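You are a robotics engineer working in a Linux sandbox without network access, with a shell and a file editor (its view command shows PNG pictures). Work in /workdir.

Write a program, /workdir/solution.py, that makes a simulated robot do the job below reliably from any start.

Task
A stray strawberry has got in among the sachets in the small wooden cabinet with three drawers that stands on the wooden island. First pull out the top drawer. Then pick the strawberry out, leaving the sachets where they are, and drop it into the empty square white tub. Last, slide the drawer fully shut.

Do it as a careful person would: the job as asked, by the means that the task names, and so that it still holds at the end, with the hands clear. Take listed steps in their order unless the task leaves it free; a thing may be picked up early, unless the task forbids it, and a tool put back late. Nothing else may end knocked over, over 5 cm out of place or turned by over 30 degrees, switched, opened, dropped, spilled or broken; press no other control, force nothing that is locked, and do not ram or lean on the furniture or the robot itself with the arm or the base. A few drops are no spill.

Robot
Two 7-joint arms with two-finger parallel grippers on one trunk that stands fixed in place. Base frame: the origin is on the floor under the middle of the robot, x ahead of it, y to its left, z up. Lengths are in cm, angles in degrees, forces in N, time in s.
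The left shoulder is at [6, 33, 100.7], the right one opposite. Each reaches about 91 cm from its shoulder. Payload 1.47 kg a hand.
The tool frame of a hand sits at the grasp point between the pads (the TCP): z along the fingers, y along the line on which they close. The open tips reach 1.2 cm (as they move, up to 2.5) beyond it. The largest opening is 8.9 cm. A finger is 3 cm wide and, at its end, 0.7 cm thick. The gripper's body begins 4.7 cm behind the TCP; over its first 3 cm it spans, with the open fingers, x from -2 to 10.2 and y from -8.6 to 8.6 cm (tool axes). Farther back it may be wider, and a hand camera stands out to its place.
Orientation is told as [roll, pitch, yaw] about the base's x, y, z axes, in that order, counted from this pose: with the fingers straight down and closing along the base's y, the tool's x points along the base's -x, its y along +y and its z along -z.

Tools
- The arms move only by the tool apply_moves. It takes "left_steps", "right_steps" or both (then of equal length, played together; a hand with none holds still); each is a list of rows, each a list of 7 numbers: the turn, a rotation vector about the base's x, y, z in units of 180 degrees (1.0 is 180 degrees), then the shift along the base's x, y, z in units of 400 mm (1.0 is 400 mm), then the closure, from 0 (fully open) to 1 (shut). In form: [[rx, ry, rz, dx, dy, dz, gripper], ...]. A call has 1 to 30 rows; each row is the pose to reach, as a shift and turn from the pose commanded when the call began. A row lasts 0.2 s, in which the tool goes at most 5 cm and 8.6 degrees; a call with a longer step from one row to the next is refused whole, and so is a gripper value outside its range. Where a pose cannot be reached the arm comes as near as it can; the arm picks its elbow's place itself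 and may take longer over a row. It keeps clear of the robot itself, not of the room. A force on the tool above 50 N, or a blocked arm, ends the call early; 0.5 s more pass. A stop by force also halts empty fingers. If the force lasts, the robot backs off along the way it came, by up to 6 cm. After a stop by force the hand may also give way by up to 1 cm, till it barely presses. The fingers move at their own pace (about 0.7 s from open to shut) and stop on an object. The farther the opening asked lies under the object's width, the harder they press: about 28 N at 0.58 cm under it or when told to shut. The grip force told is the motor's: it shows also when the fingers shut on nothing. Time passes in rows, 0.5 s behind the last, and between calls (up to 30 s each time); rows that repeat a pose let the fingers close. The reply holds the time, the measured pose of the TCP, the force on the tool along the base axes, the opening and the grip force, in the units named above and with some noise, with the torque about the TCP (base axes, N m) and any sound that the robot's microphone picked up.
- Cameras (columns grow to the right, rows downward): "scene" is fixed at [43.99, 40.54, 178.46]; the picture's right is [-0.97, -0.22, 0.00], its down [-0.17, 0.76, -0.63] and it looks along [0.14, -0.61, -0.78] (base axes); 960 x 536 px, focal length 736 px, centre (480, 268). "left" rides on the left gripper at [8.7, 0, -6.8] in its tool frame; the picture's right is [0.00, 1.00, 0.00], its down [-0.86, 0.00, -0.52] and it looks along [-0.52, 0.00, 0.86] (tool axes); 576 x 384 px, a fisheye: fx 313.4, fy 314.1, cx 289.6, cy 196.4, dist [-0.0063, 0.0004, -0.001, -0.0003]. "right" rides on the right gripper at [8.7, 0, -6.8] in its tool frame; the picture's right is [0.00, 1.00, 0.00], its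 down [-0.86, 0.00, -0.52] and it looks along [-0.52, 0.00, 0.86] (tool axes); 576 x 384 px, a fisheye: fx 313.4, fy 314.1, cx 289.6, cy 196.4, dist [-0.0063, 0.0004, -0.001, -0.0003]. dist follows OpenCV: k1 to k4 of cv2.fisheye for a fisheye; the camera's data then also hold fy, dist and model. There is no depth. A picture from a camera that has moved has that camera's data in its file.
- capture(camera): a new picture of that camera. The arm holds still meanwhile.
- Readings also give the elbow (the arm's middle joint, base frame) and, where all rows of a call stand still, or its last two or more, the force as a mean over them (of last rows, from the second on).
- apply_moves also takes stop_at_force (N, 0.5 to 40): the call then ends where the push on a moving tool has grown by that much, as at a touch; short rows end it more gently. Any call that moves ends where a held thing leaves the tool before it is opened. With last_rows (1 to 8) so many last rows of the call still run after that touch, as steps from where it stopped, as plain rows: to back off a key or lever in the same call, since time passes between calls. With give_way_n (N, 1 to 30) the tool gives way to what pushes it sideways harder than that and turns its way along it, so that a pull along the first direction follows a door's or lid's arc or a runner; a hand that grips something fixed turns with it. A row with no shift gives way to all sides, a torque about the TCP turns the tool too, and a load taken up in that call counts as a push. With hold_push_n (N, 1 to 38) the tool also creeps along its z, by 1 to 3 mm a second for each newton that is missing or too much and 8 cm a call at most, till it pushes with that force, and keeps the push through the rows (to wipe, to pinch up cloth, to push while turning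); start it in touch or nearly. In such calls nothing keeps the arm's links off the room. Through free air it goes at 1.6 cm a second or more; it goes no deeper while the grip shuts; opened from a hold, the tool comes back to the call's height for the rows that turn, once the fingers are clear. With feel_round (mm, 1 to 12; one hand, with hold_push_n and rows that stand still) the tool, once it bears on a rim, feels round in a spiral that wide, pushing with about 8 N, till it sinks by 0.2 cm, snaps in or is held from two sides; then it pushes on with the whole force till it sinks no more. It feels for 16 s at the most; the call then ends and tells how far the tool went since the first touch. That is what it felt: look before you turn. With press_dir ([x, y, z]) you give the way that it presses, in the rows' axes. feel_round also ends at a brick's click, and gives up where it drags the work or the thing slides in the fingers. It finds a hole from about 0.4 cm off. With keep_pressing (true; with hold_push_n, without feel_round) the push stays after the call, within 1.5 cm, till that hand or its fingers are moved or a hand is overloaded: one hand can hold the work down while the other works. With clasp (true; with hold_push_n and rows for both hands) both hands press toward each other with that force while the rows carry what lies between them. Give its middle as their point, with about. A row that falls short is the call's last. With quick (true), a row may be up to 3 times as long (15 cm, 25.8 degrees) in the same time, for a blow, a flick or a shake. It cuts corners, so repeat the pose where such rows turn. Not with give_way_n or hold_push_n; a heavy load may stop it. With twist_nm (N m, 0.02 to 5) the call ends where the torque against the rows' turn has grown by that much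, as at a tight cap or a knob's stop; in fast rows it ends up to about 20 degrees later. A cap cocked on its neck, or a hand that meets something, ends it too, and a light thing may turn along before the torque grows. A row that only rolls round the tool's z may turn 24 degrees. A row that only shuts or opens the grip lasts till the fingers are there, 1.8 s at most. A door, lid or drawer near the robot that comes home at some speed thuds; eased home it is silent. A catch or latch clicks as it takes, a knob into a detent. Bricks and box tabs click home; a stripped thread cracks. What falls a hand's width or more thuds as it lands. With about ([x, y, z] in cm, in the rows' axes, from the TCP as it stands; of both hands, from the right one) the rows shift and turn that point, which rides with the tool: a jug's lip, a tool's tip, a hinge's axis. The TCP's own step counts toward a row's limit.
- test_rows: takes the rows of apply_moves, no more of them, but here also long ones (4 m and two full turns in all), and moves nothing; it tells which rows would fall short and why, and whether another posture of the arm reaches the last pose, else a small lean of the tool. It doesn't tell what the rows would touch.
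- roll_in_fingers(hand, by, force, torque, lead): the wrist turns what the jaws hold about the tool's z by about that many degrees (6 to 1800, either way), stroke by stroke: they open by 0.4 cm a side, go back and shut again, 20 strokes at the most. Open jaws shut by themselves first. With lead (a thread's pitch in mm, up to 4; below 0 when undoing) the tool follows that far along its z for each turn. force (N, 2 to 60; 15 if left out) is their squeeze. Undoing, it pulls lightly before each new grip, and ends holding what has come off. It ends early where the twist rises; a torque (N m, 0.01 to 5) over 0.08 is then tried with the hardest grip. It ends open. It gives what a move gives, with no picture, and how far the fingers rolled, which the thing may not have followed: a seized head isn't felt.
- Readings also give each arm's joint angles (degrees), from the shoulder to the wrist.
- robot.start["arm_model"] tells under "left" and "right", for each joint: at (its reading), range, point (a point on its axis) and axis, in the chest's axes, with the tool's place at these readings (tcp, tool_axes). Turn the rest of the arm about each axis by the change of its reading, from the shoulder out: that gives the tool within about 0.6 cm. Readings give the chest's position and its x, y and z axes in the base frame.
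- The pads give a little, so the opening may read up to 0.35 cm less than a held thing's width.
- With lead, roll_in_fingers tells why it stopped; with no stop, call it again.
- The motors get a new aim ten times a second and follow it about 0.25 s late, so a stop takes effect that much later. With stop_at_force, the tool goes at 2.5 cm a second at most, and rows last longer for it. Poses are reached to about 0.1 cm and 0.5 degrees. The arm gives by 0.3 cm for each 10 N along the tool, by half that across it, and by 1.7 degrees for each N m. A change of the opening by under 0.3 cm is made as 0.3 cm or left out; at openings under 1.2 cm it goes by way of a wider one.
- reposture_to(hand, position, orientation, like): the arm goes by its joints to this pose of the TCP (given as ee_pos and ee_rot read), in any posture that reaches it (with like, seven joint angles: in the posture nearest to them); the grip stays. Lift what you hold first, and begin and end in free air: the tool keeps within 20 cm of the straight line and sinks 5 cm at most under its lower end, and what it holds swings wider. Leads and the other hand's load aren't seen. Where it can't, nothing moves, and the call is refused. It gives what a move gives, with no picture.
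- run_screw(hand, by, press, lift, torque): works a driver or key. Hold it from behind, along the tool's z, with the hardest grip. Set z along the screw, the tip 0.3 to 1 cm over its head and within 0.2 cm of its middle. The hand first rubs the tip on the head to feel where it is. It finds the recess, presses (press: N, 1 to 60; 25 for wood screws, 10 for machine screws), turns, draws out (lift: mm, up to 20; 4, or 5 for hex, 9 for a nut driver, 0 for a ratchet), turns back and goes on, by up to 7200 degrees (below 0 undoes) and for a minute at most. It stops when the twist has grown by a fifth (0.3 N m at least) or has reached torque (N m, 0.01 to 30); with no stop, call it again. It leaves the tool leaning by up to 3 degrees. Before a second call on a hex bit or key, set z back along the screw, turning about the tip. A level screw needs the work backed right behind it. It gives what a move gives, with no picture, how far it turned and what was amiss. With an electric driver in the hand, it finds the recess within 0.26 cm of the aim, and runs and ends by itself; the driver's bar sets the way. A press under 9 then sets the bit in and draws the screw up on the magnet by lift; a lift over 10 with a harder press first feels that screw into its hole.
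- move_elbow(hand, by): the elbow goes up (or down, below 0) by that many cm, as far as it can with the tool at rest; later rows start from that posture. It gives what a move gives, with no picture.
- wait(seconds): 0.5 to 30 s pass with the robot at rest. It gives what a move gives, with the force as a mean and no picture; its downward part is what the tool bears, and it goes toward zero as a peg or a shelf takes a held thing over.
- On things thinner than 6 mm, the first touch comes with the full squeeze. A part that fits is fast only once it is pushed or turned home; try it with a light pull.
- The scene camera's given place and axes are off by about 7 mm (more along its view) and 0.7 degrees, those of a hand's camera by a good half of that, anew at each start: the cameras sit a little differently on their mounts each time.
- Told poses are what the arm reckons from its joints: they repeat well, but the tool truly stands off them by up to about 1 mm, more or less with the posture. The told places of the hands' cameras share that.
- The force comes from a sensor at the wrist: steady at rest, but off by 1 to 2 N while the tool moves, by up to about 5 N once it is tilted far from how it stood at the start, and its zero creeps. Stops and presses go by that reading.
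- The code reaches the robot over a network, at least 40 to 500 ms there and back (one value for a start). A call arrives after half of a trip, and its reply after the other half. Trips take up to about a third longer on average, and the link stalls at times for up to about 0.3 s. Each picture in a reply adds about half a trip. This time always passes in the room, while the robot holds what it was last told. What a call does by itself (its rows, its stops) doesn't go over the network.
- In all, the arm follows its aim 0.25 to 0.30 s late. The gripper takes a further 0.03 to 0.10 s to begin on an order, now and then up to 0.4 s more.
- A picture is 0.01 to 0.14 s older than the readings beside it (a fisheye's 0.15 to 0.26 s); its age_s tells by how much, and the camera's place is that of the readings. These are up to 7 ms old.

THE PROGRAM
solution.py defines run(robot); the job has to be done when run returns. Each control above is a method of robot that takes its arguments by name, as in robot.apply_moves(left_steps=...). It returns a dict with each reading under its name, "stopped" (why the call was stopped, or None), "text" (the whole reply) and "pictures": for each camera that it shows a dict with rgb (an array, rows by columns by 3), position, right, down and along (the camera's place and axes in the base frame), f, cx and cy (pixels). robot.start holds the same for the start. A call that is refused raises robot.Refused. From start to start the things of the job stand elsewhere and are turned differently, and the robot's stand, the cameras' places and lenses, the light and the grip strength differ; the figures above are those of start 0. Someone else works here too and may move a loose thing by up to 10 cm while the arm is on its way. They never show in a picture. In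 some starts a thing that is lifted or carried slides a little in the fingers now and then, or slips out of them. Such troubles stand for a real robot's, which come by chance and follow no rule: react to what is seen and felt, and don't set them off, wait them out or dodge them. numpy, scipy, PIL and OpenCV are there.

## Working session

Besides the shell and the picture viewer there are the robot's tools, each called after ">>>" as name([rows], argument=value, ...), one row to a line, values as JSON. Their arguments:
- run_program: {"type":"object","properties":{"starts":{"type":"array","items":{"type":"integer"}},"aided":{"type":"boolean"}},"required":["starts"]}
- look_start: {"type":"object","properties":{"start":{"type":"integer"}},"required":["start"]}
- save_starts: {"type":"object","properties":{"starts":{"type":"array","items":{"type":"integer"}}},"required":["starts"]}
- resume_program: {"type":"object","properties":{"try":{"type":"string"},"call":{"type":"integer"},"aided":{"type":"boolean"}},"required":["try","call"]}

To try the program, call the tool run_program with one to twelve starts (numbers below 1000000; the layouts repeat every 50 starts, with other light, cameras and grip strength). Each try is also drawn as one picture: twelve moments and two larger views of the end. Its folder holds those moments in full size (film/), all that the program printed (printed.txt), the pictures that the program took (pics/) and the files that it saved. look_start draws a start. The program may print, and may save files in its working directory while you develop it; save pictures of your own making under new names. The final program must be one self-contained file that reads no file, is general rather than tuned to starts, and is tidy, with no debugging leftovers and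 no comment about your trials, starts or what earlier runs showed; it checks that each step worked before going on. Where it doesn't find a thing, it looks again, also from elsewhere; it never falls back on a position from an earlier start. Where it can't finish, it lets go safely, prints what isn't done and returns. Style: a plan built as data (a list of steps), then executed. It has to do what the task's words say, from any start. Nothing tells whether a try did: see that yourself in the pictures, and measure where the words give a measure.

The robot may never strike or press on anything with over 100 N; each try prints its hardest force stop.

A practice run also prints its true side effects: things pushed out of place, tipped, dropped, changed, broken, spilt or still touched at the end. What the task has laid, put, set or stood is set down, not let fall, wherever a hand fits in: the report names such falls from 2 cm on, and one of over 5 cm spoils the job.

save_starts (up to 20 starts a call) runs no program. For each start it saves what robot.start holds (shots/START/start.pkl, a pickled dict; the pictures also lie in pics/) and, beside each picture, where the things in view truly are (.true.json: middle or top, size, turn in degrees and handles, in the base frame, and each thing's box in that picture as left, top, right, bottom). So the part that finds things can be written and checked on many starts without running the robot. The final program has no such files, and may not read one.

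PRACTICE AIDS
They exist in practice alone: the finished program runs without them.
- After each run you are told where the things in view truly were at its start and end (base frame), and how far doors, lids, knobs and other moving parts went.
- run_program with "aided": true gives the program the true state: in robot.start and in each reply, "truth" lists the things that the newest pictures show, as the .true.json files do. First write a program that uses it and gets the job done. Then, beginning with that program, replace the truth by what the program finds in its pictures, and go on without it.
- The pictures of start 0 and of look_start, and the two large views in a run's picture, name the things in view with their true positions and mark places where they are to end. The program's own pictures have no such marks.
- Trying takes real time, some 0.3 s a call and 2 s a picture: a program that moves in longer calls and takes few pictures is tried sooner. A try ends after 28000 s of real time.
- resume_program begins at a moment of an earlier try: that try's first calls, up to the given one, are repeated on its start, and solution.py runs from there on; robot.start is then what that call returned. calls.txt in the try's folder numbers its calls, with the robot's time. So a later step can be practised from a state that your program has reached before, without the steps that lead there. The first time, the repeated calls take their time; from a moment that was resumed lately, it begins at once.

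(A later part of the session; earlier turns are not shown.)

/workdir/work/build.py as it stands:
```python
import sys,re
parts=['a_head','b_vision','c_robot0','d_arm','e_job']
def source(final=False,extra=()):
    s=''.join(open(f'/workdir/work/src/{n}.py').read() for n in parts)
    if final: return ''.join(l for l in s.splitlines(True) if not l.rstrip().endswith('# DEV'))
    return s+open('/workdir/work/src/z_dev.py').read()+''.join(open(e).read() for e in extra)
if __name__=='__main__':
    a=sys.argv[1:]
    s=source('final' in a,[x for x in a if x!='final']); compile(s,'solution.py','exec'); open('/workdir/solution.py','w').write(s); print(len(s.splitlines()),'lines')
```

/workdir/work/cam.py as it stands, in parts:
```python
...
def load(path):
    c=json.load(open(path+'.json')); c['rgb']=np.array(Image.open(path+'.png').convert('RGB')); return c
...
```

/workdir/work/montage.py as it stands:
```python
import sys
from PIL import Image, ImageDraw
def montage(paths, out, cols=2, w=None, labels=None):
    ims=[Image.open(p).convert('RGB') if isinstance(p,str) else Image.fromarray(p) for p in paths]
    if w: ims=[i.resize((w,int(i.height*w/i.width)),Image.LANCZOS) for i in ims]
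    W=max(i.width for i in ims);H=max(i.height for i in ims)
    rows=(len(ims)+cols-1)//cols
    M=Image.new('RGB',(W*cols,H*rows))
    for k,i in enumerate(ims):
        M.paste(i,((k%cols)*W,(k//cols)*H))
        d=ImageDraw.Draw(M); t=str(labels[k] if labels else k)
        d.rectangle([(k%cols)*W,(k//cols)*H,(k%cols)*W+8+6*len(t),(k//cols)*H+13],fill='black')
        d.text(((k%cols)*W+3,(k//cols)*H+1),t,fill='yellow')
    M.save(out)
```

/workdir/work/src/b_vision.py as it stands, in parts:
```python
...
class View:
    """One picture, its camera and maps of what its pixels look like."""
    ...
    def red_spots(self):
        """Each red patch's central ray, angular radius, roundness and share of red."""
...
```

```bash
cd /workdir; ls runs; cut -c1-250 runs/008_start0/printed.txt | head -90
```

```text
003_start0
004_start0
005_start0
008_start0
Step: find the cabinet and the tub
[0]   see #0 scene cabinet found (184, 0.9) [77.41 -7.57  1.28  0.   -0.08] handle err [ 0.73 -0.27  0.  ] travel true 0.0 berry [81.2, -7.3, 112.4]
[0]   see #0 scene tub found (54, 0.83) [67.51  2.89 15.83  0.01  0.  ] err [ 0.41 -0.21]
[0] arms [np.float64(2.9), np.float64(-3.8)]
[10] move left [ 24.   41.  128.7   0.    0.    0. ] -> [ 0.01  0.03 -0.06  0.1   0.    0.1 ] [  56.  -46.  -23.   88.  -23.  134. -156.] F [0. 0. 0.] grip 8.88 0.1 None []
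Step: pull out the top drawer
[14] move right [  53.6   -8.   123.5   70.     1.5 -178.7] -> [-13.09  -5.9    1.26 -51.26  -1.1  130.87] [ 59. -23. -16.  96. -18.  91. -91.] F [ 0.  -0.1 -0.3] grip 8.88 0.1 None []
[19] move right [  53.6   -8.   123.5   70.     1.5 -178.7] -> [ -4.4   -1.92   0.44 -17.11  -0.29  43.81] [ 37. -26.   0. 119. -40.  48.  10.] F [-0.6  0.1 -0.2] grip 8.88 0.1 None []
[23] move right [  53.6   -8.   123.5   70.     1.5 -178.7] -> [ 0.01  0.04 -0.04 -0.3   0.05 -0.03] [ 20. -22.  11. 123. -65.  29.  78.] F [-0.6 -0.3 -0.2] grip 8.88 0.0 None []
[23]   see #3 right cabinet True (222, 0.86) [76.76 -7.38  0.78 -0.04 -0.08] handle err [ 0.1  -0.04 -0.04] travel true 0.0 berry [81.2, -7.3, 112.4]
[23] grip 4.0 -> 4.0 0.1 F [-0.5  0.1 -0.1]
[23] approach [ 71.6  -7.4 114.2  80.    1.1 -89.2] spare 18.1 clear 0.71
[31] move right [ 64.7  -7.5 115.4  80.    1.1 -89.2] -> [ 0.01  0.01 -0.05  0.1  -0.18 -0.43] [  14.    0.   14.  113. -113.   30.   31.] F [-0.5  0.1 -0.3] grip 4.0 0.0 None []
[31]   see #4 right cabinet True (121, 0.83) [76.71 -7.36  0.77 -0.04 -0.08] handle err [ 0.05 -0.02 -0.04] travel true 0.0 berry [81.2, -7.3, 112.4]
[36] move right [ 71.6  -7.4 114.2  80.    1.1 -89.2] -> [-0.04 -0.06  0.    0.1   0.24  0.47] [  13.   12.   12.  100. -116.   27.   30.] F [-0.3 -0.2 -0.1] grip 4.0 0.1 None []
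[36] grip 0.0 -> 0.76 28.0 F [-0.4 -0.6  0. ]
[42] move right [ 59.5  -7.6 114.2  80.1   1.3 -88.8] -> [ 0.06 -0.03  0.01  0.    0.    0.  ] [  16.   -8.   15.  124. -113.   31.   34.] F [ 3.2  1.8 -0.1] grip 0.76 27.7 None []
[42] grip 4.0 -> 4.0 0.1 F [-0.3 -0.3  0.2]
[47] move right [ 52.7  -7.8 115.4  80.1   1.3 -88.8] -> [-0.11  0.03 -0.04  0.    0.    0.  ] [  18.  -21.   17.  134. -104.   32.   29.] F [-0.4 -0.5 -0.6] grip 4.0 0.1 None []
[47]   see #5 right cabinet True (119, 0.65) [76.75 -7.41  0.81 -0.03 11.96] handle err [ 0.05 -0.04 -0.03] travel true 12.0 berry [69.2, -7.5, 112.4]
Step: pick the strawberry out
[52] move right [  62.7   -7.6  128.1   35.     0.5 -179.2] -> [-4.83 -0.02 -6.01 21.39  0.12 43.13] [ 24. -11.   7. 111. -44.  37.  13.] F [-0.3 -0.1  0.2] grip 4.0 0.1 None []
[56] move right [  62.7   -7.6  128.1   35.     0.5 -179.2] -> [ 0.01 -0.09  0.    0.3   0.28  0.16] [ 25.  13.   6.  62. -19.  74.  30.] F [-0.1  0.1  0.1] grip 4.0 0.0 None []
[56]   see #6 right cabinet  (73, 0.92) [76.7  -7.36  0.94  0.   11.93] handle err [ 0.02 -0.03  0.  ] travel true 12.0 berry [69.2, -7.5, 112.4]
[56]   spot drawer [ 69.14  -7.54 112.45] size 1.03 round 0.78 fill 0.97  likely
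[56]   spot island [74.09 35.03 89.36] size 1.06 round 0.68 fill 0.39  
[56]   spot island [89.47 32.87 89.36] size 1.04 round 0.33 fill 0.77  
[56] arms [np.float64(2.1), np.float64(-4.5)]
[56] grip 4.6 -> 4.6 0.0 F [-0.1 -0.2 -0.4]
[56] approach [  69.3   -7.5  114.5   20.     0.3 -179.1] spare 1.5 clear 0.66
[60] move right [  69.3   -7.5  123.    40.     0.7 -179.1] -> [ 0.03 -0.02 -0.1   0.2  -0.13 -0.31] [ 23.  18.   5.  67. -21.  59.  32.] F [-0.5 -0.3 -0.2] grip 4.6 0.0 None []
[60]   see #7 right cabinet  (56, 0.93) [76.72 -7.34  0.95 -0.   11.9 ] handle err [ 0.07 -0.01 -0.  ] travel true 12.0 berry [69.2, -7.5, 112.4]
[60]   spot drawer [ 69.14  -7.56 112.45] size 1.03 round 0.79 fill 0.98  likely
[60]   spot island [73.97 34.65 89.36] size 0.75 round 0.39 fill 0.63  
[60]   spot island [89.08 34.41 89.36] size 0.73 round 0.45 fill 0.68  
[64] move right [  69.3   -7.6  114.5   20.     0.3 -179.1] -> [-0.02  0.09  4.28 10.2   0.14 -0.39] [ 22.  24.   6.  60. -16.  69.  28.] F [-0.4  0.1  0.2] grip 4.6 0.0 None []
[68] move right [  69.3   -7.6  114.5   20.     0.3 -179.1] -> [-0.01 -0.05  0.   -0.1   0.29  0.01] [ 21.  34.   7.  47. -12.  81.  25.] F [-0.1 -0.1  0.2] grip 4.6 0.0 None []
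[68]   see #8 right cabinet  (23, 0.83) [76.76 -7.33  0.93 -0.01 11.89] handle err [ 0.12  0.   -0.01] travel true 12.0 berry [69.2, -7.5, 112.4]
[68]   spot drawer [ 69.24  -7.58 112.44] size 1.00 round 0.79 fill 0.95  likely
[68]   spot island [73.76 35.39 89.36] size 0.68 round 0.39 fill 0.65  
[68] grip 3.7 -> 3.67 0.1 F [0.  0.  0.3]
[68] grip 3.38 -> 3.4 0.0 F [-0.2  0.3 -0.1]
[68] grip 3.06 -> 3.04 0.0 F [ 0.  -0.1 -0.3]
[68] grip 2.74 -> 2.88 6.9 F [-0.2  0.1 -0.1]
[76] move right [  69.3   -7.5  123.    40.     0.7 -179.1] -> [ -0.06  -0.07  -6.87 -16.1   -0.08  -0.  ] [ 21.  29.   6.  54. -13.  76.  26.] F [-0.3  0.3 -0.3] grip 3.0 0.1 stopped in row 5 (right hand): the held thing left the tool; the commanded
Trouble: the right hand stopped on its way: stopped in row 5 (right hand): the held thing left the tool; the commanded pose is now the measured one
[76] grip 4.6 -> 4.6 0.0 F [-0.2  0.2 -0.3]
Step: pick the strawberry out
[76]   see #9 scene cabinet  (137, 0.9) [76.78 -7.32  0.81 -0.02 11.94] handle err [ 0.09  0.05 -0.02] travel true 12.0 berry [69.3, -7.6, 112.4]
[76]   spot drawer [ 68.5   -7.45 112.43] size 0.47 round 0.41 fill 0.85  likely
[76] arms [np.float64(1.6), np.float64(-5.0)]
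[76] grip 4.6 -> 4.6 0.0 F [-0.3  0.2 -0.3]
[76] approach [  68.7   -7.4  114.4   17.5    0.2 -179.2] spare 0.8 clear 0.40
[81] move right [  68.7   -7.4  122.9   37.5    0.5 -179.2] -> [-0.07  0.05  0.03 -0.2  -0.03  0.22] [ 24.  19.   5.  64. -20.  64.  30.] F [-0.2  0.1 -0.5] grip 4.6 0.1 None []
[81]   see #10 right cabinet  (56, 0.93) [76.76 -7.33  0.85 -0.01 11.93] handle err [ 0.08  0.02 -0.01] travel true 12.0 berry [69.3, -7.6, 112.4]
[81]   spot drawer [ 69.29  -7.66 112.44] size 0.91 round 0.97 fill 0.97  likely
[81]   spot island [74.09 34.64 89.36] size 0.80 round 0.40 fill 0.60  
[84] move right [  62.8   -7.5  128.2   35.     0.5 -179.1] -> [ 0.01 -0.05  0.01  0.1  -0.09 -0.15] [ 26.  14.   6.  61. -19.  75.  30.] F [-0.5 -0.1  0.2] grip 4.6 0.0 None []
[84]   see #11 right cabinet  (75, 0.88) [76.77 -7.32  0.85 -0.02 11.91] handle err [ 0.1   0.03 -0.02] travel true 12.0 berry [69.3, -7.6, 112.4]
[84]   spot drawer [ 69.31  -7.59 112.43] size 0.89 round 0.95 fill 0.97  likely
[84]   spot island [74.11 34.98 89.36] size 1.06 round 0.65 fill 0.47  
[84]   spot island [89.48 32.74 89.36] size 1.01 round 0.31 fill 0.61  
[84] arms [np.float64(2.2), np.float64(-4.4)]
[84] grip 4.6 -> 4.6 0.0 F [-0.4 -0.2 -0.2]
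[84] approach [  69.4   -7.6  114.5   20.     0.3 -179.1] spare 1.4 clear 0.66
[88] move right [  69.4   -7.6  123.    40.     0.6 -179.1] -> [ 0.03  0.08 -0.06  0.1  -0.18 -0.02] [ 23.  18.   4.  67. -21.  60.  31.] F [-0.3 -0.3 -0.2] grip 4.6 0.0 None []
[88]   see #12 right cabinet  (56, 0.91) [76.76 -7.32  0.85 -0.02 11.91] handle err [ 0.11  0.04 -0.02] travel true 12.0 berry [69.3, -7.6, 112.4]
[88]   spot drawer [ 69.27  -7.63 112.43] size 0.90 round 0.97 fill 0.98  likely
[88]   spot island [74.1  34.65 89.36] size 0.74 round 0.35 fill 0.63  
[88]   spot island [89.16 33.99 89.36] size 0.92 round 0.46 fill 0.94  
[92] move right [  69.4   -7.6  114.4   20.     0.3 -179.1] -> [-0.01  0.01  4.05  9.5   0.17  0.05] [ 22.  25.   6.  58. -16.  70.  28.] F [-0.5  0.  -0.3] grip 4.6 0.1 None []
[96] move right [  69.4   -7.6  114.4   20.     0.3 -179.1] -> [-0.01 -0.    0.01 -0.1   0.08 -0.03] [ 21.  34.   6.  47. -12.  81.  25.] F [-0.3 -0.1 -0.1] grip 4.6 0.0 None []
[96]   see #13 right cabinet  (21, 0.71) [76.8  -7.32  0.9  -0.03 11.92] handle err [ 0.13  0.03 -0.03] travel true 12.0 berry [69.3, -7.6, 112.4]
[96]   spot drawer [ 69.35  -7.7  112.42] size 0.88 round 0.96 fill 0.96  likely
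[96]   spot island [73.75 35.25 89.36] size 0.68 round 0.43 fill 0.62  
[96] grip 3.7 -> 3.67 0.1 F [-0.3  0.3 -0.1]
[96] grip 3.38 -> 3.4 0.1 F [-0.3  0.3 -0.3]
[96] grip 3.06 -> 3.08 0.0 F [-0.5  0.1  0. ]
[96] grip 2.74 -> 2.68 0.1 F [-0.3  0.1 -0.2]
[96] grip 2.42 -> 2.52 2.4 F [-0.3  0.2 -0.1]
[107] move right [  69.4   -7.6  123.    40.     0.6 -179.1] -> [ 0.02  0.06 -0.01 -0.1   0.08 -0.24] [ 24.  18.   4.  66. -21.  60.  31.] F [-0.2 -0.1 -0.3] grip 2.52 3.3 None []
Step: drop the strawberry into the tub
[107]   see #14 scene tub True (54, 0.91) [67.04  3.17 15.33  0.02  0.  ] err [-0.06  0.07]
[107] approach [  65.3    3.2  100.6   78.     0.9 -179.4] spare 19.7 clear 1.43
[107] approach [  65.3    3.2  100.6   78.     0.9 -179.4] spare 19.7 clear 1.43
[112] move right [  61.5   -7.7  122.9   78.     0.9 -179.4] -> [-0.01 -0.03 -0.04  0.1  -0.08  0.15] [ 24.  -8.   4. 113. -92.  27.  99.] F [-0.5  0.2 -0.6] grip 2.52 3.3 None []
[114] move right [  53.5   -7.8  122.9   78.     0.9 -179.4] -> [-0.01  0.01 -0.06  0.   -0.08  0.15] [ 27. -22.   8. 126. -87.  32.  97.] F [-0.6  0.1 -0.4] grip 2.52 2.8 None []
[117] move right [  57.5    3.1  104.3   78.     0.9 -179.4] -> [-0.   -0.03  0.06 -0.1   0.13 -0.23] [  30.    9.   18.  119. -110.   50.  130.] F [-0.7  0.1 -0.4] grip 2.52 2.5 None []
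[117]   see #15 right tub True (30, 0.77) [67.04  3.14 15.33  0.08  0.  ] err [-0.06  0.04]
[123] move right [  65.3    3.2  100.6   78.     0.9 -179.4] -> [ 0.04  0.    0.01  0.   -0.08  0.11] [  27.   22.   15.  107. -118.   48.  131.] F [-0.4 -0.3 -0.3] grip 2.52 3.4 None []
```

View /workdir/runs/008_start0/film.png

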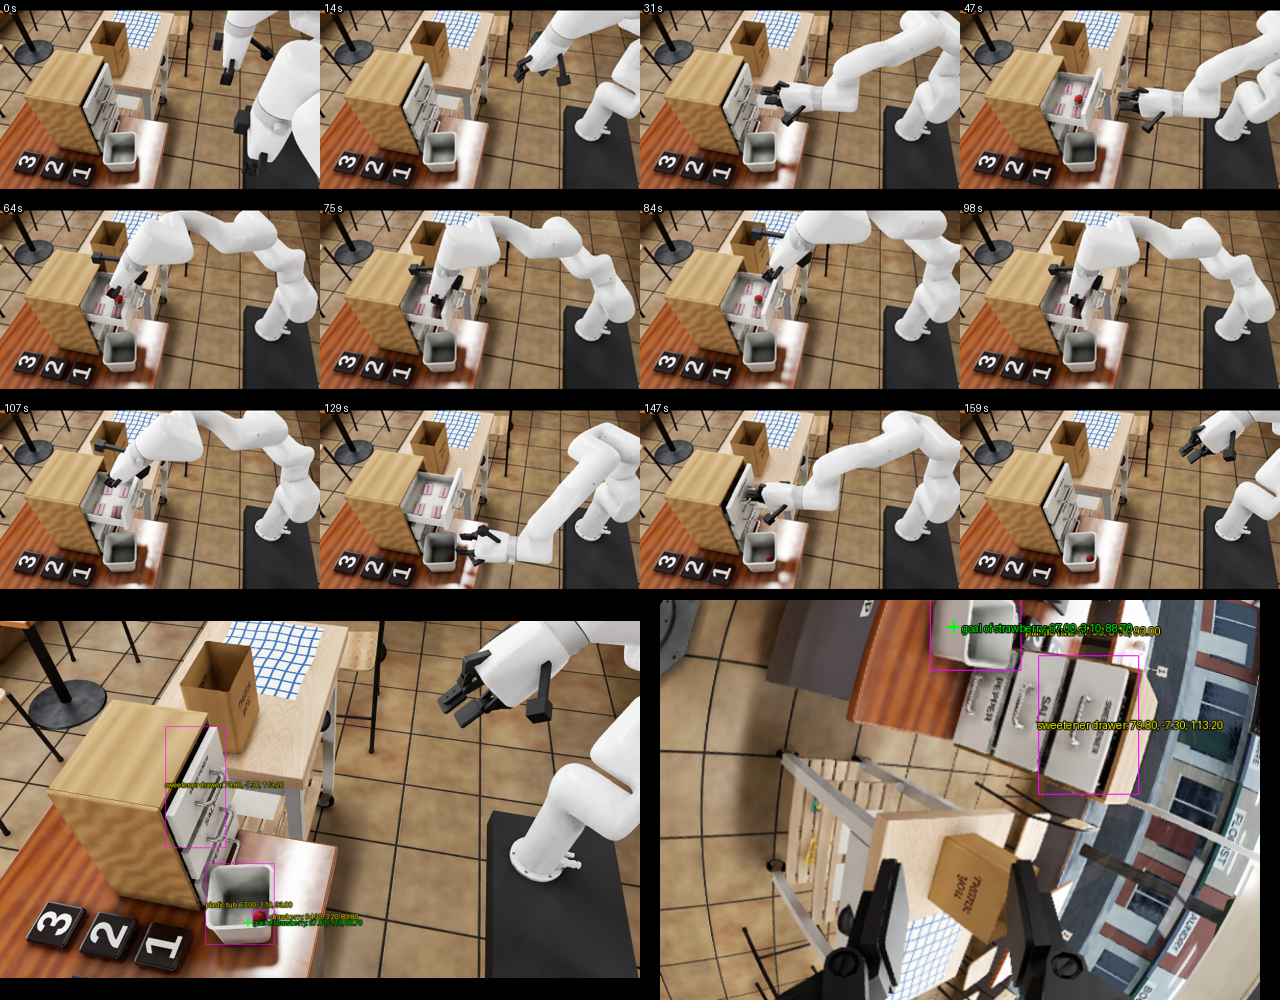

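```bash
cd /workdir; cut -c1-200 runs/008_start0/calls.txt | sed -n 25,62p; cd work; python3 - <<'E'
import pickle,cv2
from montage import montage
V=pickle.load(open('/workdir/runs/008_start0/views.pkl','rb'))
for k,v in enumerate(V): print(k,v['camera'],v['t'],{a:b for a,b in v['truth'].get('strawberry',{}).items() if a!='box'})
montage([cv2.imdecode(V[k]['picture']['rgb'],1)[120:384,120:460] for k in (7,8,10,13,15,16)],'z.png',3,600,[7,8,10,13,15,16])
E
```

```text
25 59.9 s capture
26 63.9 s apply_moves
27 67.6 s apply_moves
28 67.9 s capture
29 69.4 s apply_moves
30 70.7 s apply_moves
31 72.4 s apply_moves
32 74.5 s apply_moves
33 76.2 s apply_moves
34 77.6 s apply_moves
35 77.8 s capture
36 79.5 s apply_moves
37 79.7 s test_rows
38 81.3 s apply_moves
39 81.5 s capture
40 82.0 s test_rows
41 84.0 s apply_moves
42 84.2 s capture
43 85.8 s apply_moves
44 86.1 s test_rows
45 87.9 s apply_moves
46 88.1 s capture
47 92.1 s apply_moves
48 95.7 s apply_moves
49 95.9 s capture
50 97.8 s apply_moves
51 99.0 s apply_moves
52 100.7 s apply_moves
53 101.9 s apply_moves
54 103.0 s apply_moves
55 106.8 s apply_moves
56 107.0 s capture
57 108.1 s test_rows
58 111.6 s apply_moves
59 113.6 s apply_moves
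60 117.2 s apply_moves
61 117.4 s capture
62 123.1 s apply_moves
0 scene 0.0 {'name': 'strawberry', 'centre': [81.2, -7.3, 112.4], 'size': [3.3, 2.8, 2.7], 'yaw': -89.0, 'tilt': 0, 'foot_top_z': [111.1, 113.8]}
1 right 0.0 {'name': 'strawberry', 'centre': [81.2, -7.3, 112.4], 'size': [3.3, 2.8, 2.7], 'yaw': -89.0, 'tilt': 0, 'foot_top_z': [111.1, 113.8]}
2 left 0.0 {'name': 'strawberry', 'centre': [81.2, -7.3, 112.4], 'size': [3.3, 2.8, 2.7], 'yaw': -89.0, 'tilt': 0, 'foot_top_z': [111.1, 113.8]}
3 right 23.3 {'name': 'strawberry', 'centre': [81.2, -7.3, 112.4], 'size': [3.3, 2.8, 2.7], 'yaw': -89.0, 'tilt': 0, 'foot_top_z': [111.1, 113.8]}
4 right 31.0 {'name': 'strawberry', 'centre': [81.2, -7.3, 112.4], 'size': [3.3, 2.8, 2.7], 'yaw': -89.0, 'tilt': 0, 'foot_top_z': [111.1, 113.8]}
5 right 47.0 {'name': 'strawberry', 'centre': [69.2, -7.5, 112.4], 'size': [3.3, 2.8, 2.7], 'yaw': -89.0, 'tilt': 0, 'foot_top_z': [111.1, 113.8]}
6 right 55.6 {'name': 'strawberry', 'centre': [69.2, -7.5, 112.4], 'size': [3.3, 2.8, 2.7], 'yaw': -89.0, 'tilt': 0, 'foot_top_z': [111.1, 113.8]}
7 right 59.7 {'name': 'strawberry', 'centre': [69.2, -7.5, 112.4], 'size': [3.3, 2.8, 2.7], 'yaw': -89.0, 'tilt': 0, 'foot_top_z': [111.1, 113.8]}
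8 right 67.6 {'name': 'strawberry', 'centre': [69.2, -7.5, 112.4], 'size': [3.3, 2.8, 2.7], 'yaw': -89.0, 'tilt': 0, 'foot_top_z': [111.1, 113.8]}
9 scene 76.2 {'name': 'strawberry', 'centre': [69.3, -7.6, 112.4], 'size': [3.3, 2.8, 2.7], 'yaw': -89.0, 'tilt': 0, 'foot_top_z': [111.1, 113.8]}
10 right 81.3 {'name': 'strawberry', 'centre': [69.3, -7.6, 112.4], 'size': [3.3, 2.8, 2.7], 'yaw': -89.0, 'tilt': 0, 'foot_top_z': [111.1, 113.8]}
11 right 84.0 {'name': 'strawberry', 'centre': [69.3, -7.6, 112.4], 'size': [3.3, 2.8, 2.7], 'yaw': -89.0, 'tilt': 0, 'foot_top_z': [111.1, 113.8]}
12 right 87.9 {'name': 'strawberry', 'centre': [69.3, -7.6, 112.4], 'size': [3.3, 2.8, 2.7], 'yaw': -89.0, 'tilt': 0, 'foot_top_z': [111.1, 113.8]}
13 right 95.7 {'name': 'strawberry', 'centre': [69.3, -7.6, 112.4], 'size': [3.3, 2.8, 2.7], 'yaw': -89.0, 'tilt': 0, 'foot_top_z': [111.1, 113.8]}
14 scene 106.8 {'name': 'strawberry', 'centre': [70.1, -7.5, 121.1], 'size': [3.3, 2.8, 2.7], 'yaw': -89.0, 'tilt': 20, 'foot_top_z': [119.3, 122.8]}
15 right 117.2 {'name': 'strawberry', 'centre': [59.2, 3.1, 103.1], 'size': [3.3, 2.8, 2.7], 'yaw': -89.0, 'tilt': 60, 'foot_top_z': [101.2, 105.0]}
16 right 123.1 {'name': 'strawberry', 'centre': [67.0, 3.3, 99.4], 'size': [3.3, 2.8, 2.7], 'yaw': -89.0, 'tilt': 60, 'foot_top_z': [97.5, 101.3]}
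17 right 123.1 {'name': 'strawberry', 'centre': [64.3, 3.2, 89.8], 'size': [3.3, 2.8, 2.7], 'yaw': -90.0, 'tilt': 90, 'foot_top_z': [88.4, 91.2]}
18 right 128.5 {'name': 'strawberry', 'centre': [64.3, 3.2, 89.8], 'size': [3.3, 2.8, 2.7], 'yaw': -90.0, 'tilt': 90, 'foot_top_z': [88.4, 91.2]}
19 scene 128.5 {'name': 'strawberry', 'centre': [64.3, 3.2, 89.8], 'size': [3.3, 2.8, 2.7], 'yaw': -90.0, 'tilt': 90, 'foot_top_z': [88.4, 91.2]}
20 right 136.2 {'name': 'strawberry', 'centre': [64.3, 3.2, 89.8], 'size': [3.3, 2.8, 2.7], 'yaw': -90.0, 'tilt': 90, 'foot_top_z': [88.4, 91.2]}
21 right 154.4 {'name': 'strawberry', 'centre': [64.3, 3.2, 89.8], 'size': [3.3, 2.8, 2.7], 'yaw': -90.0, 'tilt': 90, 'foot_top_z': [88.4, 91.2]}
```

View /workdir/work/z.png

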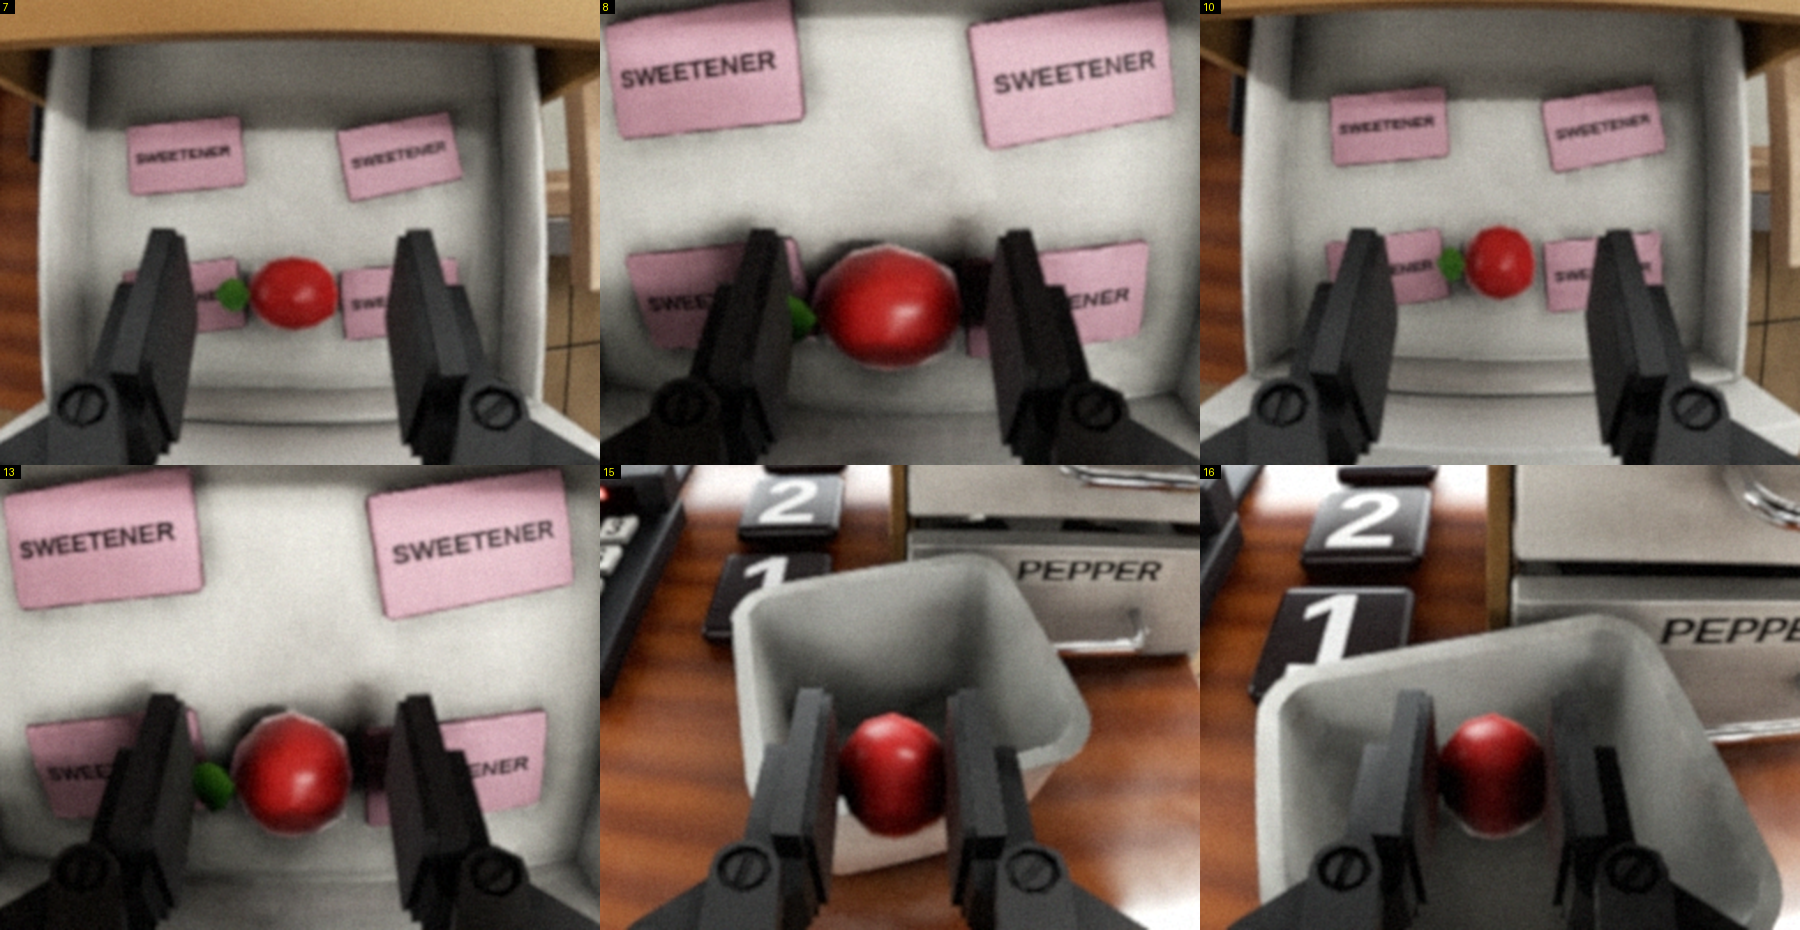

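```bash
cd /workdir; sed -n 84,100p runs/005_start0/calls.txt; cat > work/x1.py <<'E'


def run(robot):
    def show(tag, r):
        print(tag, r["time_s"], r["right_grip_width"], r["right_grasp_force"], r["right_force"], r["stopped"], [l for l in r["text"].split("\n") if "heard" in l])
    def grip(w, n=1, eps=0.0):
        r = robot.apply_moves(right_steps=[[0, 0, eps * (k + 1) / 180, 0, 0, 0, 1 - w / 8.88] for k in range(n)]); show("grip %.2f n%d eps%.1f" % (w, n, eps), r)
    def wait(n):
        for _ in range(n): show("   wait", robot.wait(seconds=0.5))
    def size():
        v = View("right", robot.capture(camera="right")["pictures"]["right"], np.zeros((1, 4)))
        s = max(v.red_spots(), key=lambda s: s.radius); print("   SIZE", round(s.radius * 12.4 / np.sqrt(s.roundness) * 2, 2), round(s.roundness, 2))
    size()
    for w in (3.5, 3.2): grip(w, 1, 0.3)
    wait(3); grip(4.6); size()
    for w in (3.5, 3.2): grip(w, 2)
    wait(3); grip(4.6); size()
    for w in (3.38, 3.06): grip(w, 1, -0.3)
    wait(4); grip(4.6); size()
    for w in (3.38, 3.06): grip(w, 2)
    wait(4); grip(4.6); size()
    for w in (3.5, 3.2, 2.9): grip(w, 1, 0.3 * (-1) ** int(w * 10))
    wait(4); grip(4.6); size()
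E
cd work; python3 build.py x1.py
```

```text
84 126.7 s capture
85 132.7 s apply_moves
86 132.9 s capture
87 134.6 s apply_moves
88 134.8 s capture
89 135.1 s capture
90 136.8 s apply_moves
91 137.1 s capture
1397 lines
```

>>> resume_program(try="008_start0", call=28)

```text
start 0: the program ran to its end; ended at 114 s after 40 calls; force stops 0; side effects: berry broken; picture: runs/009_start0/film.png
truly, at the start (base frame, cm): sweetener drawer middle [79.8, -7.3, 113.2], slid to 0.0 (shut 0.0, open 12.0); strawberry middle [81.2, -7.3, 112.4], turned -89.0 degrees; plastic tub middle [67.1, 3.1, 93.0], turned 15.0 degrees
truly, at the end (base frame, cm): sweetener drawer middle [67.8, -7.5, 113.2], slid to 12.0 (shut 0.0, open 12.0); strawberry middle [69.2, -7.6, 112.4], turned -89.0 degrees; plastic tub middle [67.1, 3.1, 93.0], turned 15.0 degrees; sweetener sachet middle [68.8, -12.0, 111.3], turned -84.0 degrees; sweetener sachet middle [68.6, -3.0, 111.3], turned -80.0 degrees; sweetener sachet middle [74.8, -11.9, 111.3], turned -78.0 degrees; sweetener sachet middle [74.6, -2.9, 111.3], turned -83.0 degrees; salt drawer middle [79.8, -7.3, 102.6], slid to 0.0 (shut 0.0, open 12.0); salt sachet middle [80.6, -2.8, 100.7], turned -100.0 degrees; sachet caddy middle [85.7, -7.2, 104.5], turned -89.0 degrees; pepper drawer middle [79.8, -7.3, 92.0], slid to 0.0 (shut 0.0, open 12.0); pepper sachet middle [80.6, -2.8, 90.1], turned -93.0 degrees; pager middle [80.4, 12.2, 88.9], turned -89.0 degrees; pager middle [91.4, 12.3, 88.9], turned -89.0 degrees; call key middle [73.9, 25.4, 91.7], slid to -0.0 (shut 0.0, open 0.3); 9 key middle [77.6, 25.5, 91.7], slid to -0.0 (shut 0.0, open 0.3)
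truly, parts that move: sweetener drawer slides from 0 (shut) to 120 (open) mm: 0 at the start, 0 to 120 on the way, 120 at the end; salt drawer slides from 0 (shut) to 120 (open) mm: 0 at the start, 0 to 0 on the way, 0 at the end; pepper drawer slides from 0 (shut) to 120 (open) mm: 0 at the start, 0 to 0 on the way, 0 at the end; call key slides from 0 (shut) to 3 (open) mm: -0 at the start, -0 to -0 on the way, -0 at the end; 9 key slides from 0 (shut) to 3 (open) mm: -0 at the start, -0 to -0 on the way, -0 at the end; 6 key slides from 0 (shut) to 3 (open) mm: -0 at the start, -0 to -0 on the way, -0 at the end
   SIZE 3.15 0.79
grip 3.50 n1 eps0.3 69.9 3.48 0.1 [-0.1, -0.1, 0.1] None []
grip 3.20 n1 eps0.3 71.5 3.24 0.5 [-0.4, -0.1, 0.1] None []
   wait 72.7 3.24 1.0 [-0.1, -0.1, 0.0] None []
   wait 73.9 3.24 1.2 [-0.3, -0.2, 0.0] None []
   wait 75.1 3.24 0.7 [-0.2, -0.1, 0.0] None []
grip 4.60 n1 eps0.0 76.3 4.63 0.1 [0.0, 0.0, 0.3] None []
   SIZE 3.14 0.79
grip 3.50 n2 eps0.0 78.0 3.52 0.1 [-0.3, 0.0, 0.1] None []
grip 3.20 n2 eps0.0 79.7 3.24 0.2 [-0.3, 0.2, 0.5] stopped in row 2 (right hand): the held thing left the tool; the commanded pose is now the measured one []
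   wait 80.9 3.24 0.0 [-0.3, -0.1, 0.2] None []
   wait 82.2 3.24 0.0 [0.0, -0.3, 0.1] None []
   wait 83.5 3.24 0.1 [-0.3, 0.0, 0.1] None []
grip 4.60 n1 eps0.0 84.7 4.63 0.1 [-0.1, -0.1, 0.1] None []
   SIZE 2.84 0.87
grip 3.38 n1 eps-0.3 86.6 3.44 0.0 [-0.2, -0.1, 0.2] None []
grip 3.06 n1 eps-0.3 88.1 3.04 0.1 [-0.2, 0.1, -0.2] None []
   wait 89.4 3.04 0.0 [-0.3, 0.1, 0.0] None []
   wait 90.6 3.04 0.0 [0.0, 0.4, -0.1] None []
   wait 91.8 3.04 0.1 [-0.2, 0.0, -0.2] None []
   wait 93.0 3.04 0.0 [-0.3, 0.4, -0.3] None []
grip 4.60 n1 eps0.0 94.2 4.63 0.1 [-0.3, 0.2, 0.0] None []
   SIZE 2.84 0.87
grip 3.38 n2 eps0.0 96.0 3.44 0.1 [-0.3, 0.1, 0.1] None []
grip 3.06 n2 eps0.0 97.2 3.04 0.0 [0.2, 0.3, 0.0] None []
   wait 98.4 3.04 0.0 [-0.2, -0.1, -0.2] None []
   wait 99.6 3.04 0.1 [-0.2, 0.2, 0.0] None []
   wait 100.9 3.04 0.0 [-0.3, 0.2, 0.0] None []
   wait 102.1 3.04 0.0 [-0.2, 0.1, -0.2] None []
grip 4.60 n1 eps0.0 103.3 4.63 0.0 [-0.2, 0.2, -0.1] None []
   SIZE 2.84 0.88
grip 3.50 n1 eps-0.3 104.7 3.52 0.0 [-0.2, 0.3, 0.1] None []
grip 3.20 n1 eps0.3 106.2 3.24 0.2 [-0.5, 0.0, 0.0] None []
grip 2.90 n1 eps-0.3 107.2 3.0 0.8 [-0.6, -0.1, -0.2] None []
   wait 108.4 2.95 0.8 [-0.1, -0.1, 0.0] None []
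   wait 109.6 2.95 0.7 [-0.5, 0.0, -0.2] None []
   wait 110.8 2.95 0.8 [-0.3, 0.1, 0.0] None []
   wait 112.1 3.0 1.1 [-0.1, 0.0, -0.1] None []
grip 4.60 n1 eps0.0 113.3 4.56 0.0 [-0.3, 0.3, -0.3] None []
   SIZE 2.83 0.88
```

```bash
cd /workdir; cat > work/x1.py <<'E'


def run(robot):
    S = dict(sign=1, t=robot.start["time_s"])
    def grip(w, n=1, eps=0.0):
        S["sign"] *= -1 if eps else 1
        r = robot.apply_moves(right_steps=[[0, 0, S["sign"] * eps * (k + 1) / 180, 0, 0, 0, 1 - w / 8.88] for k in range(n)])
        out = "%.2f>%.2f %.1fN %.1fs%s" % (w, r["right_grip_width"], r["right_grasp_force"], r["time_s"] - S["t"], " STOP" if r["stopped"] else ""); S["t"] = r["time_s"]
        return out
    def wait():
        r = robot.wait(seconds=1.0); S["t"] = r["time_s"]; return "wait>%.2f %.1fN" % (r["right_grip_width"], r["right_grasp_force"])
    def size():
        v = View("right", robot.capture(camera="right")["pictures"]["right"], np.zeros((1, 4)))
        s = max(v.red_spots(), key=lambda s: s.radius); return round(s.radius * 13.0 / np.sqrt(s.roundness) * 2, 2)
    L = size(); print(L)
    for n, eps, seq in [(1, .3, (.2, -.1))] * 3 + [(1, .3, (.1, -.25))] * 3 + [(1, .3, (.2, -.1, -.4))] * 2 + [(1, .3, (-.3,))] * 2 + [(1, 0, (.1, -.25))] * 3 + [(2, .3, (.1, -.25))] * 3:
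        log = [grip(L + d, n, eps) for d in seq] + [wait(), grip(4.6)]
        L = size(); print(n, eps, " | ".join(log), "SIZE", L)
E
cd work; python3 build.py x1.py
```

```text
1392 lines
```

>>> resume_program(try="008_start0", call=28)

```text
start 0: the program ran to its end; ended at 165 s after 81 calls; force stops 0; side effects: berry broken; picture: runs/010_start0/film.png
truly, at the start (base frame, cm): sweetener drawer middle [79.8, -7.3, 113.2], slid to 0.0 (shut 0.0, open 12.0); strawberry middle [81.2, -7.3, 112.4], turned -89.0 degrees; plastic tub middle [67.1, 3.1, 93.0], turned 15.0 degrees
truly, at the end (base frame, cm): sweetener drawer middle [67.8, -7.5, 113.2], slid to 12.0 (shut 0.0, open 12.0); strawberry middle [69.2, -7.6, 112.4], turned -89.0 degrees; plastic tub middle [67.1, 3.1, 93.0], turned 15.0 degrees; sweetener sachet middle [68.8, -12.0, 111.3], turned -84.0 degrees; sweetener sachet middle [68.6, -3.2, 111.3], turned -80.0 degrees; sweetener sachet middle [74.8, -11.9, 111.3], turned -78.0 degrees; sweetener sachet middle [74.6, -2.9, 111.3], turned -83.0 degrees; salt drawer middle [79.8, -7.3, 102.6], slid to 0.0 (shut 0.0, open 12.0); salt sachet middle [80.6, -2.8, 100.7], turned -100.0 degrees; sachet caddy middle [85.7, -7.2, 104.5], turned -89.0 degrees; pepper drawer middle [79.8, -7.3, 92.0], slid to 0.0 (shut 0.0, open 12.0); pepper sachet middle [80.6, -2.8, 90.1], turned -93.0 degrees; pager middle [80.4, 12.2, 88.9], turned -89.0 degrees; pager middle [91.4, 12.3, 88.9], turned -89.0 degrees; call key middle [73.9, 25.4, 91.7], slid to -0.0 (shut 0.0, open 0.3); 9 key middle [77.6, 25.5, 91.7], slid to -0.0 (shut 0.0, open 0.3)
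truly, parts that move: sweetener drawer slides from 0 (shut) to 120 (open) mm: 0 at the start, 0 to 120 on the way, 120 at the end; salt drawer slides from 0 (shut) to 120 (open) mm: 0 at the start, 0 to 0 on the way, 0 at the end; pepper drawer slides from 0 (shut) to 120 (open) mm: 0 at the start, 0 to 0 on the way, 0 at the end; call key slides from 0 (shut) to 3 (open) mm: -0 at the start, -0 to -0 on the way, -0 at the end; 9 key slides from 0 (shut) to 3 (open) mm: -0 at the start, -0 to -0 on the way, -0 at the end
3.32
1 0.3 3.52>3.48 0.1N 2.0s | 3.22>3.24 1.2N 1.6s | wait>3.24 0.8N | 4.60>4.63 0.1N 1.2s SIZE 3.29
1 0.3 3.49>3.52 0.1N 1.8s | 3.19>3.19 1.7N 1.6s | wait>3.19 1.6N | 4.60>4.60 0.1N 1.2s SIZE 3.3
1 0.3 3.50>3.48 0.0N 1.8s | 3.20>3.24 0.6N 1.6s | wait>3.24 1.6N | 4.60>4.63 0.1N 1.2s SIZE 3.28
1 0.3 3.38>3.44 0.0N 1.3s | 3.03>3.12 3.6N 1.5s | wait>3.12 4.3N | 4.60>4.60 0.1N 1.2s SIZE 3.28
1 0.3 3.38>3.40 0.0N 1.8s | 3.03>3.12 3.2N 1.0s | wait>3.17 3.5N | 4.60>4.60 0.1N 1.2s SIZE 3.3
1 0.3 3.40>3.40 0.0N 1.9s | 3.05>3.17 2.9N 1.5s | wait>3.17 3.3N | 4.60>4.63 0.1N 1.2s SIZE 3.3
1 0.3 3.50>3.52 0.1N 1.4s | 3.20>3.29 1.0N 1.0s | 2.90>3.08 4.1N 1.5s | wait>3.04 4.7N | 4.60>4.63 0.0N 1.6s SIZE 3.22
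1 0.3 3.42>3.44 0.0N 1.9s | 3.12>3.08 4.0N 1.6s | 2.82>3.00 5.6N 1.5s | wait>3.00 5.9N | 4.60>4.63 0.0N 1.3s SIZE 3.23
1 0.3 2.93>3.00 4.3N 2.0s | wait>3.00 4.2N | 4.60>4.60 0.1N 1.2s SIZE 3.22
1 0.3 2.92>3.04 3.6N 1.8s | wait>3.04 3.2N | 4.60>4.60 0.1N 1.2s SIZE 3.2
1 0 3.30>3.31 0.2N 1.5s | 2.95>3.04 3.7N 1.6s | wait>3.04 2.9N | 4.60>4.60 0.0N 1.2s SIZE 3.19
1 0 3.29>3.31 0.0N 1.6s | 2.94>3.04 3.0N 1.5s | wait>3.04 3.4N | 4.60>4.63 0.0N 1.2s SIZE 3.19
1 0 3.29>3.31 0.1N 1.5s | 2.94>3.04 3.4N 1.0s | wait>3.04 2.6N | 4.60>4.63 0.1N 1.2s SIZE 3.2
2 0.3 3.30>3.31 0.0N 1.5s | 2.95>3.04 3.1N 1.2s | wait>3.04 2.4N | 4.60>4.63 0.0N 1.2s SIZE 3.18
2 0.3 3.28>3.24 0.1N 1.5s | 2.93>3.08 2.4N 1.7s STOP | wait>2.83 0.0N | 4.60>4.63 0.0N 1.2s SIZE 2.78
2 0.3 2.88>2.83 0.0N 1.5s | 2.53>2.48 24.3N 1.2s | wait>2.52 1.1N | 4.60>4.63 0.0N 1.1s SIZE 2.61
```

```bash
cd /workdir; cat > work/x1.py <<'E'


def run(robot):
    S = dict(t=robot.start["time_s"])
    def call(tag, rows, **k):
        r = robot.apply_moves(right_steps=rows, **k)
        out = "%s>%.2f %.1fN %.1fs%s" % (tag, r["right_grip_width"], r["right_grasp_force"], r["time_s"] - S["t"], " STOP" if r["stopped"] else ""); S["t"] = r["time_s"]
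        return out
    def grip(w): return call("%.2f" % w, [[0, 0, 0, 0, 0, 0, 1 - w / 8.88]])
    def size():
        v = View("right", robot.capture(camera="right")["pictures"]["right"], np.zeros((1, 4)))
        s = max(v.red_spots(), key=lambda s: s.radius); return round(s.radius * 13.0 / np.sqrt(s.roundness) * 2, 2)
    print(size())
    for k in range(24):
        w = 3.03 + (0, 0.05, -0.05, 0.1)[k % 4]; c = 1 - w / 8.88
        log = [grip(w + 0.62), grip(w + 0.31), grip(w)]
        if k % 3 == 0: log.append(call("still", [[0, 0, 0, 0, 0, 0, c]] * 4))
        log.append(call("move", [[0, 0, 0, 0, 0, z / 40, c] for z in (0.01, 0.1, 0.4, 0.8, 0.4, 0.1, 0)], **(dict(stop_at_force=4) if k % 2 else {})))
        log.append(grip(4.6))
        print(" | ".join(log), "SIZE", size() if k % 3 == 2 else "")
E
cd work; python3 build.py x1.py
```

```text
1394 lines
```

>>> resume_program(try="008_start0", call=28)

```text
start 0: the program ran to its end; ended at 257 s after 137 calls; force stops 0; side effects: none; picture: runs/011_start0/film.png
truly, at the start (base frame, cm): sweetener drawer middle [79.8, -7.3, 113.2], slid to 0.0 (shut 0.0, open 12.0); strawberry middle [81.2, -7.3, 112.4], turned -89.0 degrees; plastic tub middle [67.1, 3.1, 93.0], turned 15.0 degrees
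truly, at the end (base frame, cm): sweetener drawer middle [67.8, -7.5, 113.2], slid to 12.0 (shut 0.0, open 12.0); strawberry middle [69.3, -7.6, 112.4], turned -89.0 degrees; plastic tub middle [67.1, 3.1, 93.0], turned 15.0 degrees; sweetener sachet middle [68.8, -12.0, 111.3], turned -84.0 degrees; sweetener sachet middle [68.6, -3.0, 111.3], turned -80.0 degrees; sweetener sachet middle [74.8, -11.9, 111.3], turned -78.0 degrees; sweetener sachet middle [74.6, -2.9, 111.3], turned -83.0 degrees; salt drawer middle [79.8, -7.3, 102.6], slid to 0.0 (shut 0.0, open 12.0); salt sachet middle [80.6, -2.8, 100.7], turned -100.0 degrees; sachet caddy middle [85.7, -7.2, 104.5], turned -89.0 degrees; pepper drawer middle [79.8, -7.3, 92.0], slid to 0.0 (shut 0.0, open 12.0); pepper sachet middle [80.6, -2.8, 90.1], turned -93.0 degrees; pager middle [80.4, 12.2, 88.9], turned -89.0 degrees; pager middle [91.4, 12.3, 88.9], turned -89.0 degrees; call key middle [73.9, 25.4, 91.7], slid to -0.0 (shut 0.0, open 0.3); 9 key middle [77.6, 25.5, 91.7], slid to -0.0 (shut 0.0, open 0.3)
truly, parts that move: sweetener drawer slides from 0 (shut) to 120 (open) mm: 0 at the start, 0 to 120 on the way, 120 at the end; salt drawer slides from 0 (shut) to 120 (open) mm: 0 at the start, 0 to 0 on the way, 0 at the end; pepper drawer slides from 0 (shut) to 120 (open) mm: 0 at the start, 0 to 0 on the way, 0 at the end; call key slides from 0 (shut) to 3 (open) mm: -0 at the start, -0 to -0 on the way, -0 at the end; 9 key slides from 0 (shut) to 3 (open) mm: -0 at the start, -0 to -0 on the way, -0 at the end
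1.6s | move>3.08 0.0N 2.2s | 4.60>4.56 0.1N 1.2s SIZE 
3.65>3.67 0.0N 1.2s | 3.34>3.36 0.1N 1.5s | 3.03>3.00 0.4N 1.5s | move>3.00 0.9N 2.2s | 4.60>4.60 0.1N 1.6s SIZE 
3.70>3.72 0.0N 1.2s | 3.39>3.40 0.0N 1.5s | 3.08>3.12 0.0N 1.0s | move>3.12 0.1N 2.2s | 4.60>4.60 0.0N 1.2s SIZE 3.02
3.60>3.60 0.0N 1.6s | 3.29>3.31 0.0N 1.5s | 2.98>3.00 0.0N 1.6s | still>3.00 0.2N 1.6s | move>3.00 0.9N 2.1s | 4.60>4.60 0.0N 1.2s SIZE 
3.75>3.72 0.1N 1.2s | 3.44>3.40 0.0N 1.0s | 3.13>3.12 0.1N 1.0s | move>3.12 0.0N 2.1s | 4.60>4.60 0.2N 1.2s SIZE 
3.65>3.60 0.1N 1.2s | 3.34>3.31 0.1N 1.5s | 3.03>3.00 0.2N 1.6s | move>3.00 0.0N 2.1s | 4.60>4.60 0.1N 1.2s SIZE 2.98
3.70>3.72 0.0N 1.6s | 3.39>3.40 0.1N 0.9s | 3.08>3.12 0.0N 1.0s | still>3.12 0.0N 1.6s | move>3.12 0.0N 2.2s | 4.60>4.60 0.1N 1.2s SIZE 
3.60>3.60 0.0N 1.1s | 3.29>3.31 0.0N 1.6s | 2.98>3.00 0.0N 0.9s | move>3.00 0.0N 2.2s | 4.60>4.60 0.0N 1.2s SIZE 
3.75>3.72 0.0N 1.2s | 3.44>3.40 0.1N 1.0s | 3.13>3.12 0.1N 1.5s | move>3.12 0.0N 2.3s | 4.60>4.60 0.1N 1.2s SIZE 3.0
3.65>3.60 0.0N 1.5s | 3.34>3.31 0.0N 1.6s | 3.03>3.00 0.0N 1.5s | still>3.00 0.0N 1.6s | move>3.00 0.0N 2.2s | 4.60>4.60 0.1N 1.6s SIZE 
3.70>3.72 0.1N 1.2s | 3.39>3.40 0.1N 1.5s | 3.08>3.12 0.1N 1.6s | move>3.12 0.1N 2.1s | 4.60>4.60 0.1N 1.2s SIZE 
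3.60>3.60 0.0N 1.2s | 3.29>3.31 0.1N 1.6s | 2.98>3.00 0.1N 0.9s | move>3.00 0.0N 2.4s | 4.60>4.60 0.2N 1.1s SIZE 3.03
3.75>3.72 0.0N 1.6s | 3.44>3.40 0.1N 1.5s | 3.13>3.12 0.0N 1.0s | still>3.12 0.1N 1.6s | move>3.12 0.1N 2.2s | 4.60>4.60 0.1N 1.2s SIZE 
3.65>3.60 0.1N 1.1s | 3.34>3.31 0.1N 1.6s | 3.03>3.00 0.1N 1.0s | move>3.00 0.0N 2.2s | 4.60>4.60 0.1N 1.2s SIZE 
3.70>3.72 0.1N 1.2s | 3.39>3.40 0.1N 1.5s | 3.08>3.12 0.0N 1.6s | move>3.12 0.1N 2.2s | 4.60>4.60 0.1N 1.2s SIZE 3.05
3.60>3.60 0.1N 1.6s | 3.29>3.31 0.0N 0.9s | 2.98>3.00 0.1N 1.6s | still>3.00 0.2N 1.6s | move>3.00 0.2N 2.1s | 4.60>4.60 0.0N 1.3s SIZE 
3.75>3.72 0.1N 1.1s | 3.44>3.40 0.0N 1.0s | 3.13>3.12 0.1N 1.5s | move>3.12 0.1N 2.2s | 4.60>4.60 0.1N 1.2s SIZE 
3.65>3.60 0.0N 1.2s | 3.34>3.31 0.0N 1.0s | 3.03>3.00 0.1N 0.9s | move>3.00 0.1N 2.2s | 4.60>4.60 0.1N 1.2s SIZE 3.04
3.70>3.72 0.1N 1.5s | 3.39>3.40 0.0N 1.5s | 3.08>3.12 0.1N 1.0s | still>3.12 0.1N 1.6s | move>3.12 0.1N 2.1s | 4.60>4.60 0.0N 1.2s SIZE 
3.60>3.60 0.1N 1.2s | 3.29>3.31 0.2N 1.6s | 2.98>3.00 0.1N 1.5s | move>3.00 0.0N 2.2s | 4.60>4.60 0.0N 1.2s SIZE 
3.75>3.72 0.0N 1.2s | 3.44>3.40 0.0N 0.9s | 3.13>3.12 0.0N 1.0s | move>3.12 0.2N 2.2s | 4.60>4.60 0.1N 1.2s SIZE 3.01
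```

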